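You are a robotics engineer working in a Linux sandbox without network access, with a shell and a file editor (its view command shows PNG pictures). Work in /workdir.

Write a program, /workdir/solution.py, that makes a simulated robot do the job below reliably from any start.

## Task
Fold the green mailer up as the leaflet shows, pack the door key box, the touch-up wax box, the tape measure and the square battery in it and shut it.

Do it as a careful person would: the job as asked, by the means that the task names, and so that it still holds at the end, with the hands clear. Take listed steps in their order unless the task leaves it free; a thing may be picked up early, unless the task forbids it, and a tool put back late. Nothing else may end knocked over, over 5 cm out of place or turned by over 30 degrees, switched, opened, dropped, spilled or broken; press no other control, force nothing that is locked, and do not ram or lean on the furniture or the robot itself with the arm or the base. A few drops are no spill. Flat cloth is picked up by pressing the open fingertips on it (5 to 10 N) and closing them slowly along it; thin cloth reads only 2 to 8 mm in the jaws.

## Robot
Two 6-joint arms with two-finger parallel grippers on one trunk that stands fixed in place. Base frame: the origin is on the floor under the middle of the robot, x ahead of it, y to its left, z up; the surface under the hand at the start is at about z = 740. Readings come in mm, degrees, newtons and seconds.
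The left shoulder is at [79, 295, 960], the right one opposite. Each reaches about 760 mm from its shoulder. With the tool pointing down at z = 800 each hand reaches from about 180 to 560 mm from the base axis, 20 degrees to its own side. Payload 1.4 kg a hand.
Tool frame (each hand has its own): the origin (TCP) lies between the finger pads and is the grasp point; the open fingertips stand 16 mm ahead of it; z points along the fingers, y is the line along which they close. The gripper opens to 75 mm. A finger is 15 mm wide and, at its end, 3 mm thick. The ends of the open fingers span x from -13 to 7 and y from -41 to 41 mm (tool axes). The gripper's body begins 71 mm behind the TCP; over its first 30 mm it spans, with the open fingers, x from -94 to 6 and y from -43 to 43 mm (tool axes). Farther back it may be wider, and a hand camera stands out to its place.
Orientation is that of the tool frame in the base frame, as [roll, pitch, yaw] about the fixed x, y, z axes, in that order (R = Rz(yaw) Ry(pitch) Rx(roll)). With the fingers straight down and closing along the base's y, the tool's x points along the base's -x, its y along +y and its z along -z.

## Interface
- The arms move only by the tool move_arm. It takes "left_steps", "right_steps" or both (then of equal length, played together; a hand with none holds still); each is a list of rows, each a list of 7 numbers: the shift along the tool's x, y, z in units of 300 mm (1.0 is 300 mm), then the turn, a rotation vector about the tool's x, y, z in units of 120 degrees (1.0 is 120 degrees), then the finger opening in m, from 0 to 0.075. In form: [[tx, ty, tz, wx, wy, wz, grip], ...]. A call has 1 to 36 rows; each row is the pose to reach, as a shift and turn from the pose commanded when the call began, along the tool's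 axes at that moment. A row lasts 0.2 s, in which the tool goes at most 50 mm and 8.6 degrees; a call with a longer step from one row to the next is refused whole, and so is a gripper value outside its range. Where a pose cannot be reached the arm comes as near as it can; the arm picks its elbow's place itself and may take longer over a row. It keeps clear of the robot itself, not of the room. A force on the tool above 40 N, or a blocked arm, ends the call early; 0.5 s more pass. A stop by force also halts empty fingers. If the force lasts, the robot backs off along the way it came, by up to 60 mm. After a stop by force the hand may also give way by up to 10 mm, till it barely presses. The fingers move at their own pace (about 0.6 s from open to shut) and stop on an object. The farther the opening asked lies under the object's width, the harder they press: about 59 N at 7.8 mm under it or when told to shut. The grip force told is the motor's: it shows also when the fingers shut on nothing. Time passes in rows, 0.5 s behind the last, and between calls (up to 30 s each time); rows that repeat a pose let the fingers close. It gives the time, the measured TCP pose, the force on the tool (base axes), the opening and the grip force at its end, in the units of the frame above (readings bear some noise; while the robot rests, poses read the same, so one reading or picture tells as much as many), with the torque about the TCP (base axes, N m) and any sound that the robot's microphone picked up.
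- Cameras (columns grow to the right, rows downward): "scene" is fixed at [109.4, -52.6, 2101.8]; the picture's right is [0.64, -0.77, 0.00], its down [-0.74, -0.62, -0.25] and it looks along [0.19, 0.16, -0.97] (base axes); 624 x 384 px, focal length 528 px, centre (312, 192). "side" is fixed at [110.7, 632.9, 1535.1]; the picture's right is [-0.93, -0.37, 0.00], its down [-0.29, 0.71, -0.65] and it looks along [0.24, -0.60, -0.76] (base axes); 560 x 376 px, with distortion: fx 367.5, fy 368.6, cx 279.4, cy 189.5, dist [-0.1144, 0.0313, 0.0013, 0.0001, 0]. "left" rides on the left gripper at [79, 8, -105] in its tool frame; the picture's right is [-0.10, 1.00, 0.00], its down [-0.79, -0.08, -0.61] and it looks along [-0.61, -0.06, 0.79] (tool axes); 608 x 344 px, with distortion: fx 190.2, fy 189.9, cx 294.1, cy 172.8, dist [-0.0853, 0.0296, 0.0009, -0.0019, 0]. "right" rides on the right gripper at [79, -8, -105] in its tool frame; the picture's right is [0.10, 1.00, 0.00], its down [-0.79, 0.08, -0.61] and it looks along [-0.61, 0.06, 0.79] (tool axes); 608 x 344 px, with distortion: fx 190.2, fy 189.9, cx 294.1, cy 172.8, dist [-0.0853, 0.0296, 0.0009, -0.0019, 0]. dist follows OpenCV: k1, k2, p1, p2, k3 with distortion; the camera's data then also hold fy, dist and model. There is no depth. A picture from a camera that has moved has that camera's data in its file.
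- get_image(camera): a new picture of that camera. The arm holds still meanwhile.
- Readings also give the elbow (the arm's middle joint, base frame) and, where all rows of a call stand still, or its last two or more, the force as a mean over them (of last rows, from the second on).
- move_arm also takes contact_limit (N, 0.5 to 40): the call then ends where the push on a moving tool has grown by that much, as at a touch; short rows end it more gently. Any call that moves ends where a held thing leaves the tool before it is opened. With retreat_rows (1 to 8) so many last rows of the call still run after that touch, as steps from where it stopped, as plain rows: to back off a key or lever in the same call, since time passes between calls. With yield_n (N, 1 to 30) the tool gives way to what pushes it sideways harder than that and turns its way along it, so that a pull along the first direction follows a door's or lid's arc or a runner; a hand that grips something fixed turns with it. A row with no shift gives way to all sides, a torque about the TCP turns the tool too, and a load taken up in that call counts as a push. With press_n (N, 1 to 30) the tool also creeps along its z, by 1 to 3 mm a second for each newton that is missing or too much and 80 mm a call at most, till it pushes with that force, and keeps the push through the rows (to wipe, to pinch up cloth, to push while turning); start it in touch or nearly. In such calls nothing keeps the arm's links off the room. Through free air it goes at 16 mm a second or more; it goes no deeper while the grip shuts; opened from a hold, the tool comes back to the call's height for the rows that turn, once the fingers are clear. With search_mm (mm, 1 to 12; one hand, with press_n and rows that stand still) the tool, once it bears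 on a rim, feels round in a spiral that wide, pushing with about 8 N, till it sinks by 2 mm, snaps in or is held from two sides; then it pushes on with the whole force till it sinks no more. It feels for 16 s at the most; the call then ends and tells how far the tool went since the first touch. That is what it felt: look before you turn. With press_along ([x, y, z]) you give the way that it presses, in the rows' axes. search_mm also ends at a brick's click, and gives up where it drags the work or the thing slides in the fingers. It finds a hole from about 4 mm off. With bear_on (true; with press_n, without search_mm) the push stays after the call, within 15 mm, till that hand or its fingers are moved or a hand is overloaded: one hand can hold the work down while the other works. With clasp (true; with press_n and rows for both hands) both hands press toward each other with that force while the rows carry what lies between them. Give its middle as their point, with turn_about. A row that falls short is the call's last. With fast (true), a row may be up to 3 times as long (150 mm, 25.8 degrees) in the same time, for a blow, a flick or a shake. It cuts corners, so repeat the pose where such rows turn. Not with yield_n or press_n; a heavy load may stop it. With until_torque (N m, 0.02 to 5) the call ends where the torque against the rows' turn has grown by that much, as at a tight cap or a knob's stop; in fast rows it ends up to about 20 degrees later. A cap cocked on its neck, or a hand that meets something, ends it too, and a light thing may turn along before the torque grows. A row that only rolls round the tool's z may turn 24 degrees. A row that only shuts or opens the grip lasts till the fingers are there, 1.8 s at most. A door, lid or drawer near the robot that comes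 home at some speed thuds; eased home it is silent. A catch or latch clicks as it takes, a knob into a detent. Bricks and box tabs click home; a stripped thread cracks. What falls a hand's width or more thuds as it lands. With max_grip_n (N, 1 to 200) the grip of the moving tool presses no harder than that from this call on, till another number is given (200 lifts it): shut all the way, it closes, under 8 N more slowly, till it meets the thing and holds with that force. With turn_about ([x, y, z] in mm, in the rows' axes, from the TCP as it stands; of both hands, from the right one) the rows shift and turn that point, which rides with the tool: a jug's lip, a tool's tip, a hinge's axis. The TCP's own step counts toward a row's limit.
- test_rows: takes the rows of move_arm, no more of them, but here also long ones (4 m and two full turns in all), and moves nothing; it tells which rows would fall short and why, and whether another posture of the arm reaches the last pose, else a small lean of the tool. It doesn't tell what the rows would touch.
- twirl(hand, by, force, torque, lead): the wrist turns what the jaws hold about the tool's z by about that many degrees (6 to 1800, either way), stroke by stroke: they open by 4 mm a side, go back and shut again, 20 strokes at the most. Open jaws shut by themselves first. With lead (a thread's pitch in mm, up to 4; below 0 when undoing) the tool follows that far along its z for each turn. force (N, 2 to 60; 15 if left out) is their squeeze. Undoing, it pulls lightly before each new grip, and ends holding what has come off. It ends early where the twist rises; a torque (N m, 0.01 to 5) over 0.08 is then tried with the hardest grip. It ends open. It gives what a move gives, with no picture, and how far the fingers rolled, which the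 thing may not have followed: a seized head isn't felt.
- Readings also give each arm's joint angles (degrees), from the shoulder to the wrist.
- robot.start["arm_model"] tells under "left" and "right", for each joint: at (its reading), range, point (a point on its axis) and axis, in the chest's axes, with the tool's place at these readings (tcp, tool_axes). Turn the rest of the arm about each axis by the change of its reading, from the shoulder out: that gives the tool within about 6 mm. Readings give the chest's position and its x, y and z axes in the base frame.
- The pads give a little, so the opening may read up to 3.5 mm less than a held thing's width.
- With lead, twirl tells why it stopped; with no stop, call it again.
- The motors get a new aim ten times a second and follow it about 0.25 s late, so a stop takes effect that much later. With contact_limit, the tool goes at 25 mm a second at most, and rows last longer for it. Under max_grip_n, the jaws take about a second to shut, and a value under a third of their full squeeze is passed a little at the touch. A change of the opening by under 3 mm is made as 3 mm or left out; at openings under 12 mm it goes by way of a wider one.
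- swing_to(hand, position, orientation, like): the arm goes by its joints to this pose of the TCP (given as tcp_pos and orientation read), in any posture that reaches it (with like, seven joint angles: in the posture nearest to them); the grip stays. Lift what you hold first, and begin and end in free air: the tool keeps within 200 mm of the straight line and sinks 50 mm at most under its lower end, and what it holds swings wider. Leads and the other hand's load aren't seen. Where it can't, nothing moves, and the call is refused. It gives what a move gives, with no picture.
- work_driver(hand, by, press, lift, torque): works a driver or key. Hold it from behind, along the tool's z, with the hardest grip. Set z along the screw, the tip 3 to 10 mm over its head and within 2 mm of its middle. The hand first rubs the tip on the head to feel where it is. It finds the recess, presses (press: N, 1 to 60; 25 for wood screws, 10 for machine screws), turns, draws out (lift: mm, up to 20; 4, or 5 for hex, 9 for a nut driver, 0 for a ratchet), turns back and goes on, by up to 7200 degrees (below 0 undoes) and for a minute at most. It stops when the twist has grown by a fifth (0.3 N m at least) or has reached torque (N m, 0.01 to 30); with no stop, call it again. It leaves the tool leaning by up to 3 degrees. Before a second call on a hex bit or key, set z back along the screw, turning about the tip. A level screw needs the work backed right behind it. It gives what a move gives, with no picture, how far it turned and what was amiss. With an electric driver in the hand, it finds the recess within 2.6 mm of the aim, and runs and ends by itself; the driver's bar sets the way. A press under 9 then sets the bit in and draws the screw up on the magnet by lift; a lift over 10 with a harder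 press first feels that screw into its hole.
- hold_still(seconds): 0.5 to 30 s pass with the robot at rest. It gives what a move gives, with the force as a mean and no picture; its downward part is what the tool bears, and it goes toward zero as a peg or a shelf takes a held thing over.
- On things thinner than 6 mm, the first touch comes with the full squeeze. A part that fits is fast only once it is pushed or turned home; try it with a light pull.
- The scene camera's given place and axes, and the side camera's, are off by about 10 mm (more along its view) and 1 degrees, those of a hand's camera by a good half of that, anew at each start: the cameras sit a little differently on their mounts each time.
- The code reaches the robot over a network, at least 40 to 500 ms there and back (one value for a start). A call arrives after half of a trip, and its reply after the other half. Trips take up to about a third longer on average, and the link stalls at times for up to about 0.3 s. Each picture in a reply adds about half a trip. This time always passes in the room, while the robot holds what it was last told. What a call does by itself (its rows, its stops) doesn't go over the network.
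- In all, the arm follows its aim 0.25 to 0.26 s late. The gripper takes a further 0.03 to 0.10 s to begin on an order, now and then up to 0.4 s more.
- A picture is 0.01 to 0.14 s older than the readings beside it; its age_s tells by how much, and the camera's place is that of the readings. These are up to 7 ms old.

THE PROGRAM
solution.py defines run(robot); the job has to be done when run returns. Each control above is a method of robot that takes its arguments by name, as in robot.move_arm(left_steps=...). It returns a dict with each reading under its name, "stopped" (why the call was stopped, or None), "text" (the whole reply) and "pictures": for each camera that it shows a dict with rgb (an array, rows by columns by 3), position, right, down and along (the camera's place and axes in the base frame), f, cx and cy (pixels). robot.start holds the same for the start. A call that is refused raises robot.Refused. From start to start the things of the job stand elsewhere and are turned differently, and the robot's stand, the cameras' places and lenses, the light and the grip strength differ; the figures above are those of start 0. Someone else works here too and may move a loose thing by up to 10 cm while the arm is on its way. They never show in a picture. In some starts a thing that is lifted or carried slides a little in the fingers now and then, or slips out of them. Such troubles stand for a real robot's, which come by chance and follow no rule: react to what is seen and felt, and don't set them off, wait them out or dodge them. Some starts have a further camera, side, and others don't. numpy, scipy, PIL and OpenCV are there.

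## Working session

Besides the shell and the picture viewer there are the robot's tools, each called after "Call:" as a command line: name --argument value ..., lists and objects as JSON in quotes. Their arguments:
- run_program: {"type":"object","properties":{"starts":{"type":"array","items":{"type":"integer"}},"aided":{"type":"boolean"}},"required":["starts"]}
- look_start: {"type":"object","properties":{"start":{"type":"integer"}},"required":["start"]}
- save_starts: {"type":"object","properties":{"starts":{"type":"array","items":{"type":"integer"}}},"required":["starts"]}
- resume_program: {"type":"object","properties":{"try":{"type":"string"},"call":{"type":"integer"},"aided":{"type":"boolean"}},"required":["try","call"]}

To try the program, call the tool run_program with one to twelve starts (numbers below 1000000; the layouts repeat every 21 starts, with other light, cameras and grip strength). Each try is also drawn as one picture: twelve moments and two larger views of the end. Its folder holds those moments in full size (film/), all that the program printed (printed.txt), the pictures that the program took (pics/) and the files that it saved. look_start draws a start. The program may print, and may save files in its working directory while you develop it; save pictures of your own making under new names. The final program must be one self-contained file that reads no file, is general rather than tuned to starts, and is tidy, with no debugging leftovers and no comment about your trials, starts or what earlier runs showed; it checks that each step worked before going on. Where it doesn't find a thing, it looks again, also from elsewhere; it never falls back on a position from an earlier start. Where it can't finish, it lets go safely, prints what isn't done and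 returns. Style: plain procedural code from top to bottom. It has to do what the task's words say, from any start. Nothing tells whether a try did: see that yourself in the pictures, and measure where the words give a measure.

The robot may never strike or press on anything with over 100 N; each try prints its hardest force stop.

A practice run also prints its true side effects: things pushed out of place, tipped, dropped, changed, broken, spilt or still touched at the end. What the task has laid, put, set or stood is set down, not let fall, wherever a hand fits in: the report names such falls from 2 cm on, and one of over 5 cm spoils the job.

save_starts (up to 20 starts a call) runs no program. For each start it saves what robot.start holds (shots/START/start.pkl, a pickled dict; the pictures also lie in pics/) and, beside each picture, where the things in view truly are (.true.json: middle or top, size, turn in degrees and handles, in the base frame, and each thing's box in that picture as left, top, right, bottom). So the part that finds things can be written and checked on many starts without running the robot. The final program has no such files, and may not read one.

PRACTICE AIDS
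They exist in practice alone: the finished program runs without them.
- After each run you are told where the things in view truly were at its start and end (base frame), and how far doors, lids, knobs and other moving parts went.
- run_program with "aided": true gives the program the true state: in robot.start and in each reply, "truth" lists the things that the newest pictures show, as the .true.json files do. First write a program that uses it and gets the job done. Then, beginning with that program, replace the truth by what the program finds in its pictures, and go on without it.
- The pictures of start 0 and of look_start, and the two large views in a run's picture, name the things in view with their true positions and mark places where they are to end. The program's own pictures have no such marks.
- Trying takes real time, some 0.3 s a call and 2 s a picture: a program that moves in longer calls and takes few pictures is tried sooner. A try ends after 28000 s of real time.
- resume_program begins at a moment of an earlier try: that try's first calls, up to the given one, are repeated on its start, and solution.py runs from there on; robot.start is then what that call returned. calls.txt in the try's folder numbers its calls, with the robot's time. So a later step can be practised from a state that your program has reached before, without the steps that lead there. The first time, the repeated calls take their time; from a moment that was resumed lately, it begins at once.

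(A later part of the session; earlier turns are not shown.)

Call:
resume_program --try "037_start11" --call 131 --aided true

```text
start 11: the program ran to its end; ended at 578 s after 75 calls; force stops 0; side effects: welcome box front is still touched; welcome box left roll is still touched; picture: runs/038_start11/film.png
truly, at the start (base frame, mm): green mailer middle [469.0, 137.0, 741.0], turned 179.0 degrees; door key box middle [395.0, 387.0, 748.0], turned 0.0 degrees; green mailer inside top [469.0, 133.0, 743.0], turned 179.0 degrees; touch-up wax box middle [521.0, 399.0, 748.0], turned 165.0 degrees; tape measure middle [532.0, -152.0, 748.0], turned 99.0 degrees; square battery middle [340.0, -327.0, 748.0], turned -6.0 degrees; green mailer right front ear middle [362.0, 221.0, 741.0], turned to -0.0 degrees (shut 90.0, open 0.0); green mailer right inner wall middle [287.0, 140.0, 741.0], turned to 0.0 degrees (shut 90.0, open 0.0); green mailer right wall top middle [319.0, 140.0, 741.0], turned to 0.0 degrees (shut 90.0, open 0.0); green mailer right outer wall middle [351.0, 139.0, 741.0], turned to 0.0 degrees (shut 90.0, open 0.0); green mailer front wall middle [471.0, 219.0, 741.0], turned to -0.0 degrees (shut 90.0, open 0.0); green mailer right back ear middle [358.0, 57.0, 741.0], turned to 0.0 degrees (shut 90.0, open 0.0); green mailer back wall middle [467.0, 53.0, 741.0], turned to 0.0 degrees (shut 90.0, open 0.0); green mailer left front ear middle [579.0, 216.0, 741.0], turned to -0.0 degrees (shut 90.0, open 0.0); green mailer right lid wing middle [367.0, -26.0, 742.0], turned to -0.0 degrees (shut 90.0, open 0.0); green mailer left outer wall middle [586.0, 134.0, 741.0], turned to -0.0 degrees (shut 90.0, open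 0.0)
truly, at the end (base frame, mm): green mailer middle [419.0, -23.0, 742.0], turned -96.0 degrees; door key box middle [395.0, 387.0, 748.0], turned 0.0 degrees; green mailer inside top [423.0, -24.0, 743.0], turned -96.0 degrees; touch-up wax box middle [521.0, 399.0, 748.0], turned 165.0 degrees; tape measure middle [531.0, -156.0, 748.0], turned 103.0 degrees; square battery middle [340.0, -327.0, 748.0], turned -6.0 degrees; green mailer left front ear middle [397.0, 64.0, 769.0], turned to 89.5 degrees (shut 90.0, open 0.0); green mailer left wall top middle [427.0, 62.0, 800.0], turned to 88.6 degrees (shut 90.0, open 0.0); green mailer left inner wall middle [427.0, 58.0, 771.0], turned to 90.7 degrees (shut 90.0, open 0.0); green mailer left outer wall middle [427.0, 65.0, 771.0], turned to 89.5 degrees (shut 90.0, open 0.0); green mailer front wall middle [365.0, -18.0, 770.0], turned to 90.2 degrees (shut 90.0, open 0.0); green mailer left back ear middle [457.0, 59.0, 769.0], turned to 89.5 degrees (shut 90.0, open 0.0); green mailer right lid wing middle [452.0, -125.0, 852.0], turned to 0.2 degrees (shut 90.0, open 0.0); green mailer left lid wing middle [471.0, 70.0, 852.0], turned to 1.8 degrees (shut 90.0, open 0.0); green mailer right wall top middle [410.0, -108.0, 800.0], turned to 83.3 degrees (shut 90.0, open 0.0); green mailer back wall middle [472.0, -28.0, 771.0], turned to 91.2 degrees (shut 90.0, open 0.0)
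truly, parts that move: green mailer right front ear turns from 90 (shut) to 0 (open) degrees: -0 at the start, -0 to 97.6 on the way, 89.5 at the end; green mailer right inner wall turns from 90 (shut) to 0 (open) degrees: 0 at the start, 0 to 101.9 on the way, 96 at the end; green mailer right wall top turns from 90 (shut) to 0 (open) degrees: 0 at the start, -0.1 to 98.1 on the way, 83.3 at the end; green mailer right outer wall turns from 90 (shut) to 0 (open) degrees: 0 at the start, 0 to 90.7 on the way, 89.6 at the end; green mailer front wall turns from 90 (shut) to 0 (open) degrees: -0 at the start, -0 to 91.3 on the way, 90.2 at the end; green mailer right back ear turns from 90 (shut) to 0 (open) degrees: 0 at the start, 0 to 98.9 on the way, 89.5 at the end; green mailer back wall turns from 90 (shut) to 0 (open) degrees: 0 at the start, 0 to 91.2 on the way, 91.2 at the end; green mailer left front ear turns from 90 (shut) to 0 (open) degrees: -0 at the start, -0 to 99 on the way, 89.5 at the end
```

```bash
cd /workdir; cat runs/038*/log.txt | cut -c1-190 | head -70
```

```text
righted r[198  -5  49] w0 F[ 3  7 -3] box(429,14,1;-89,0) BW=84 FW=88 LBE=89 LFE=99 RBE=90 RFE=96 RIW=6 ROW=51 RWT=41 
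roll 45 r[112 -12  80] w40 F[ 1  7 -4] box(429,14,1;-89,0) FW=88 LBE=89 LFE=99 RBE=90 RFE=96 RIW=6 ROW=63 RWT=42 
roll 60 r[ 85 -14  63] w66 F[1 3 1] box(429,14,1;-89,0) FW=88 LBE=89 LFE=99 RBE=90 RFE=96 RIW=8 ROW=76 RWT=55 
roll 80 r[ 71 -12  44] w72 F[2 5 1] box(429,14,1;-89,0) BW=84 FW=88 LBE=89 LFE=99 RBE=90 RFE=96 RIW=11 ROW=90 RWT=66 
roll 100 r[69 -8 36] w64 F[ 0  4 -2] box(429,14,1;-89,0) BW=84 FW=88 LBE=89 LFE=99 RBE=92 RFE=96 RIW=13 ROW=91 RWT=84 
roll 120 r[68 -7 32] w54 F[ 2  0 -2] box(429,14,1;-89,0) BW=84 FW=88 LBE=89 LFE=99 RBE=91 RFE=96 RIW=22 ROW=90 RWT=92 
roll 140 r[71 -7 29] w42 F[ 3 -5  4] box(429,14,1;-89,0) BW=85 FW=88 LBE=89 LFE=99 RBE=90 RFE=95 RIW=33 ROW=90 RWT=96 
roll 160 r[76 -6 25] w28 F[ 4 -6  2] box(429,14,1;-89,0) BW=86 FW=88 LBE=89 LFE=99 RBE=90 RFE=93 RIW=53 ROW=90 RWT=98 
roll 170 r[79 -7 26] w21 F[ 5 -6  3] box(429,14,0;-89,0) BW=86 FW=88 LBE=89 LFE=99 RBE=89 RFE=91 RIW=62 ROW=89 RWT=98 
roll 180 r[80 -7 25] w20 F[ 8 -5  4] box(429,14,0;-89,0) BW=86 FW=88 LBE=89 LFE=99 RBE=89 RFE=89 RIW=66 ROW=89 RWT=95 
CKPT rolled 144
raised r[83 -5 28] w19 F[-4  6 -6] box(429,14,0;-89,0) BW=85 FW=88 LBE=89 LFE=99 RBE=89 RFE=89 RIW=72 ROW=89 RWT=92 
pinched r[85 -6 29] w12 F[-6  7 -4] box(429,14,0;-89,0) BW=85 FW=88 LBE=89 LFE=99 RBE=89 RFE=89 RIW=102 ROW=89 RWT=72 
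lean -10 r[86 -9 27] w11 F[11 -6  6] box(429,13,1;-89,0) BW=85 FW=88 LBE=89 LFE=99 RBE=90 RFE=90 RIW=102 ROW=90 RWT=79 
lean -18 r[86 -8 28] w14 F[13 -4  8] box(429,14,1;-89,0) BW=85 FW=89 LBE=89 LFE=99 RBE=90 RFE=90 RIW=99 ROW=90 RWT=82  heard: click, click
lean -25 r[87 -8 28] w17 F[13 -6  8] box(429,14,1;-89,0) BW=85 FW=89 LBE=89 LFE=99 RBE=90 RFE=90 RIW=98 ROW=90 RWT=82  SHORT the arm would meet the other arm; short by 3.0 mm and 3.0 degrees
open r[90 -7 33] w20 F[-5  5 -2] box(429,14,1;-89,0) BW=88 FW=89 LBE=89 LFE=99 RBE=90 RFE=90 RIW=96 ROW=90 RWT=83 
off r[201 -16 126] w30 F[ 0 -6 -1] box(429,13,1;-89,0) BW=88 FW=89 LBE=89 LFE=99 RFE=90 RWT=83 lid=-1 
CKPT side1 152
front held r[ 49 -57  37] w3 F[ 0 -5  9] box(426,5,0;-91,0) BW=88 FW=91 LFE=99 RBE=90 RFE=90 RIW=96 ROW=90 RWT=83 
CKPT swapped 160
lifted l[-239  -30   23] w0 F[ 4 -6  3] r[ 49 -58  67] w3 F[ 1  1 -4] box(424,3,28;-92,0) BW=88 FW=91 RBE=90 RFE=90 RIW=96 ROW=90 RWT=83 
under l[-197  -30    4] w0 F[-5  6 -4] box(421,2,26;-92,1) BW=88 FW=91 RBE=90 RFE=90 RIW=96 ROW=90 RWT=83 
down l[-170  -15   42] w0 F[-5  5 -2] r[ 56 -60  37] w3 F[ 3 -2 14] box(426,-4,0;-93,0) FW=91 LBE=89 LFE=99 LIW=12 LOW=16 LWT=14 RBE=90 RFE=90 RIW=96 ROW=90 RWT=83 
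CKPT entered 163
top 143 64 l[-144  -11   55] w0 F[-4  5 -5] box(426,-7,1;-94,0) FW=91 LBE=88 LFE=99 LIW=4 LOW=44 LWT=5 RBE=90 RFE=90 RIW=96 ROW=90 RWT=83 
top 119 78 l[-118   -8   73] w0 F[-4  5 -5] box(426,-7,1;-94,0) FW=91 LBE=88 LFE=99 LIW=4 LOW=67 LWT=5 RFE=90 RIW=96 ROW=90 RWT=83 
top 92 83 l[-88  -9  84] w0 F[-3 -1  3] box(426,-7,1;-94,0) FW=91 LBE=90 LFE=99 LIW=4 LOW=90 LWT=5 RFE=90 RIW=96 ROW=90 RWT=83 
top 78 81 l[-76  -8  81] w0 F[-5  0  4] box(426,-7,0;-94,0) FW=91 LBE=92 LFE=99 LIW=11 LOW=90 LWT=27 RFE=90 RIW=96 ROW=90 RWT=83 
top 69 73 l[-66  -7  66] w0 F[-3  1  6] box(426,-7,0;-94,0) FW=91 LBE=94 LFE=99 LIW=10 LOW=90 LWT=75 RFE=90 RIW=96 ROW=90 RWT=83 
top 66 64 l[-65  -6  62] w0 F[-3 -4 13] box(426,-7,0;-94,0) FW=91 LBE=93 LFE=99 LIW=2 LOW=91 LWT=86 RFE=90 RIW=96 ROW=90 RWT=83 
top 66 60 l[-65  -7  62] w0 F[-4 -1 15] box(426,-7,0;-94,0) FW=91 LBE=93 LFE=99 LIW=2 LOW=91 LWT=87 RFE=90 RIW=96 ROW=90 RWT=83 
held l[-65  -6  62] w0 F[-2 -2 16] box(426,-7,0;-94,0) FW=91 LBE=93 LFE=99 LIW=2 LOW=91 LWT=87 RFE=90 RIW=96 ROW=90 RWT=83 
sprung l[-149   -8   62] w0 F[ 3 -7  2] box(426,-7,0;-94,0) FW=91 LBE=89 LFE=99 LIW=2 LOW=51 LWT=49 RBE=90 RFE=90 RIW=96 ROW=90 RWT=83 
roll 45 l[-114  -12   81] w40 F[-3  5 -3] box(426,-6,1;-94,0) FW=91 LBE=89 LFE=99 LIW=2 LOW=60 LWT=50 RFE=90 RIW=96 ROW=90 RWT=83 
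roll 60 l[-85 -13  65] w66 F[-1  6 -3] box(426,-6,1;-94,0) FW=91 LBE=89 LFE=99 LIW=3 LOW=71 LWT=66 RFE=90 RIW=96 ROW=90 RWT=83 
roll 80 l[-69 -12  46] w72 F[-2  4 -1] box(426,-6,0;-94,0) FW=91 LBE=89 LFE=99 LIW=5 LOW=85 LWT=77 RBE=90 RFE=90 RIW=96 ROW=90 RWT=83 
roll 100 l[-67  -8  39] w62 F[-1  5 -2] box(426,-6,0;-94,0) FW=91 LBE=90 LFE=99 LIW=7 LOW=90 LWT=89 RBE=90 RFE=90 RIW=96 ROW=90 RWT=83 
roll 120 l[-66  -6  34] w54 F[-1 -1  0] box(426,-6,0;-94,0) FW=91 LBE=90 LFE=99 LIW=12 LOW=90 LWT=99 RBE=90 RFE=90 RIW=96 ROW=90 RWT=83 
roll 140 l[-69  -6  29] w42 F[-3 -4  2] box(426,-6,0;-94,0) FW=91 LBE=90 LFE=98 LIW=32 LOW=90 LWT=99 RBE=90 RFE=90 RIW=96 ROW=90 RWT=83 
roll 160 l[-75  -6  27] w27 F[-3 -4  2] box(426,-6,1;-94,0) FW=91 LBE=90 LFE=95 LIW=53 LOW=90 LWT=99 RBE=90 RFE=90 RIW=96 ROW=90 RWT=83 
roll 170 l[-78  -6  27] w21 F[-4 -7  4] box(426,-6,0;-94,0) FW=91 LBE=89 LFE=91 LIW=62 LOW=89 LWT=98 RBE=90 RFE=90 RIW=96 ROW=90 RWT=83 
roll 180 l[-78  -6  27] w20 F[-6 -6  5] box(426,-6,0;-94,0) FW=91 LBE=90 LFE=90 LIW=67 LOW=90 LWT=94 RBE=90 RFE=90 RIW=96 ROW=90 RWT=83 
CKPT rolled2 182
raised l[-82  -6  29] w19 F[ 6  6 -4] box(426,-6,0;-94,0) FW=91 LBE=89 LFE=89 LIW=72 LOW=89 LWT=91 RBE=90 RFE=90 RIW=96 ROW=90 RWT=83 
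pinched l[-86  -6  31] w12 F[ 3  3 -4] box(426,-6,0;-94,0) FW=91 LBE=89 LFE=90 LIW=102 LOW=89 LWT=72 RBE=90 RFE=90 RIW=96 ROW=90 RWT=83 
lean -10 l[-87 -10  29] w11 F[-9 -5  8] box(426,-6,0;-93,0) FW=91 LBE=90 LFE=90 LIW=102 LOW=90 LWT=79 RBE=90 RFE=90 RIW=96 ROW=90 RWT=83 
lean -18 l[-88  -8  30] w14 F[-12  -6   8] box(427,-6,1;-94,0) FW=91 LBE=90 LFE=90 LIW=91 LOW=90 LWT=89 RBE=90 RFE=90 RIW=96 ROW=90 RWT=83  heard: click, click
lean -25 l[-88  -8  29] w18 F[-14  -6   9] box(427,-6,1;-94,0) FW=91 LBE=90 LFE=90 LIW=90 LOW=90 LWT=90 RBE=90 RFE=90 RIW=96 ROW=90 RWT=83 
open l[-86  -7  34] w19 F[ 4  5 -1] box(427,-6,1;-94,0) FW=91 LBE=90 LFE=90 LIW=91 LOW=90 LWT=89 RBE=90 RFE=90 RIW=96 ROW=90 RWT=83 
off l[-192  -20  129] w30 F[ 1 -8  0] box(427,-6,1;-94,0) BW=89 FW=91 LWT=89 RBE=90 RFE=90 RIW=96 ROW=90 RWT=83 lid=-1 
CKPT side2 190
at wing l[-106   85  101] w0 F[-2 11 -3] box(427,-6,1;-94,0) FW=91 LBE=90 LIW=91 LOW=90 LWT=89 RBE=90 RFE=90 RIW=96 ROW=90 RWT=83 
wing l[-55  77 132] w0 F[-5 -3  2] r[ 49 -60  36] w3 F[ 3  0 18] box(425,-4,0;-93,0) FW=90 LLW=3 LWT=89 RBE=90 RFE=90 RIW=96 ROW=90 RWT=83 lid=13 
let go l[-173   16  122] w0 F[ 0  0 -3] box(425,-4,1;-93,0) BW=91 FW=91 LLW=2 LWT=89 RBE=90 RFE=90 RIW=96 ROW=90 RWT=83 lid=9 
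CKPT wing1 194
front held l[-46 -55  37] w3 F[ 1 -5 11] box(420,-23,1;-95,1) BW=91 FW=90 LBE=90 LFE=90 LIW=91 LLW=2 LOW=90 LWT=89 RFE=90 lid=8 
at wing r[114  84 101] w0 F[ 1  7 -2] box(420,-23,1;-95,0) FW=90 LBE=90 LFE=90 LIW=91 LLW=2 LOW=90 LWT=89 RBE=90 ROW=90 RWT=83 
wing r[ 53  74 131] w0 F[ 5 -4  4] l[-64 -53  37] w3 F[ 0 -4 12] box(420,-23,1;-95,0) FW=90 LBE=90 LFE=90 LIW=91 LLW=2 LOW=90 LWT=89 RLW=1 RWT=83 lid=11 
let go r[180  17 118] w0 F[-1  0 -4] box(419,-23,1;-96,0) BW=91 FW=90 LBE=90 LFE=90 LIW=91 LLW=2 LOW=90 LWT=89 RWT=83 lid=9 
CKPT wing2 206
```

```bash
cd /workdir; wc -l dev/*.py
```

```text
  319 dev/act.py
  149 dev/base.py
   26 dev/cam.py
   20 dev/clear.py
  102 dev/dbg.py
   21 dev/e10.py
   16 dev/e11.py
   36 dev/e2.py
   14 dev/e3.py
   29 dev/e4.py
   27 dev/e5.py
   13 dev/e6.py
   34 dev/e7.py
   29 dev/e8.py
   13 dev/e9.py
   42 dev/fit0.py
    8 dev/loc.py
    9 dev/mk.py
   59 dev/model.py
   13 dev/mont.py
    1 dev/pre.py
   58 dev/view.py
  218 dev/vis.py
 1256 total
```

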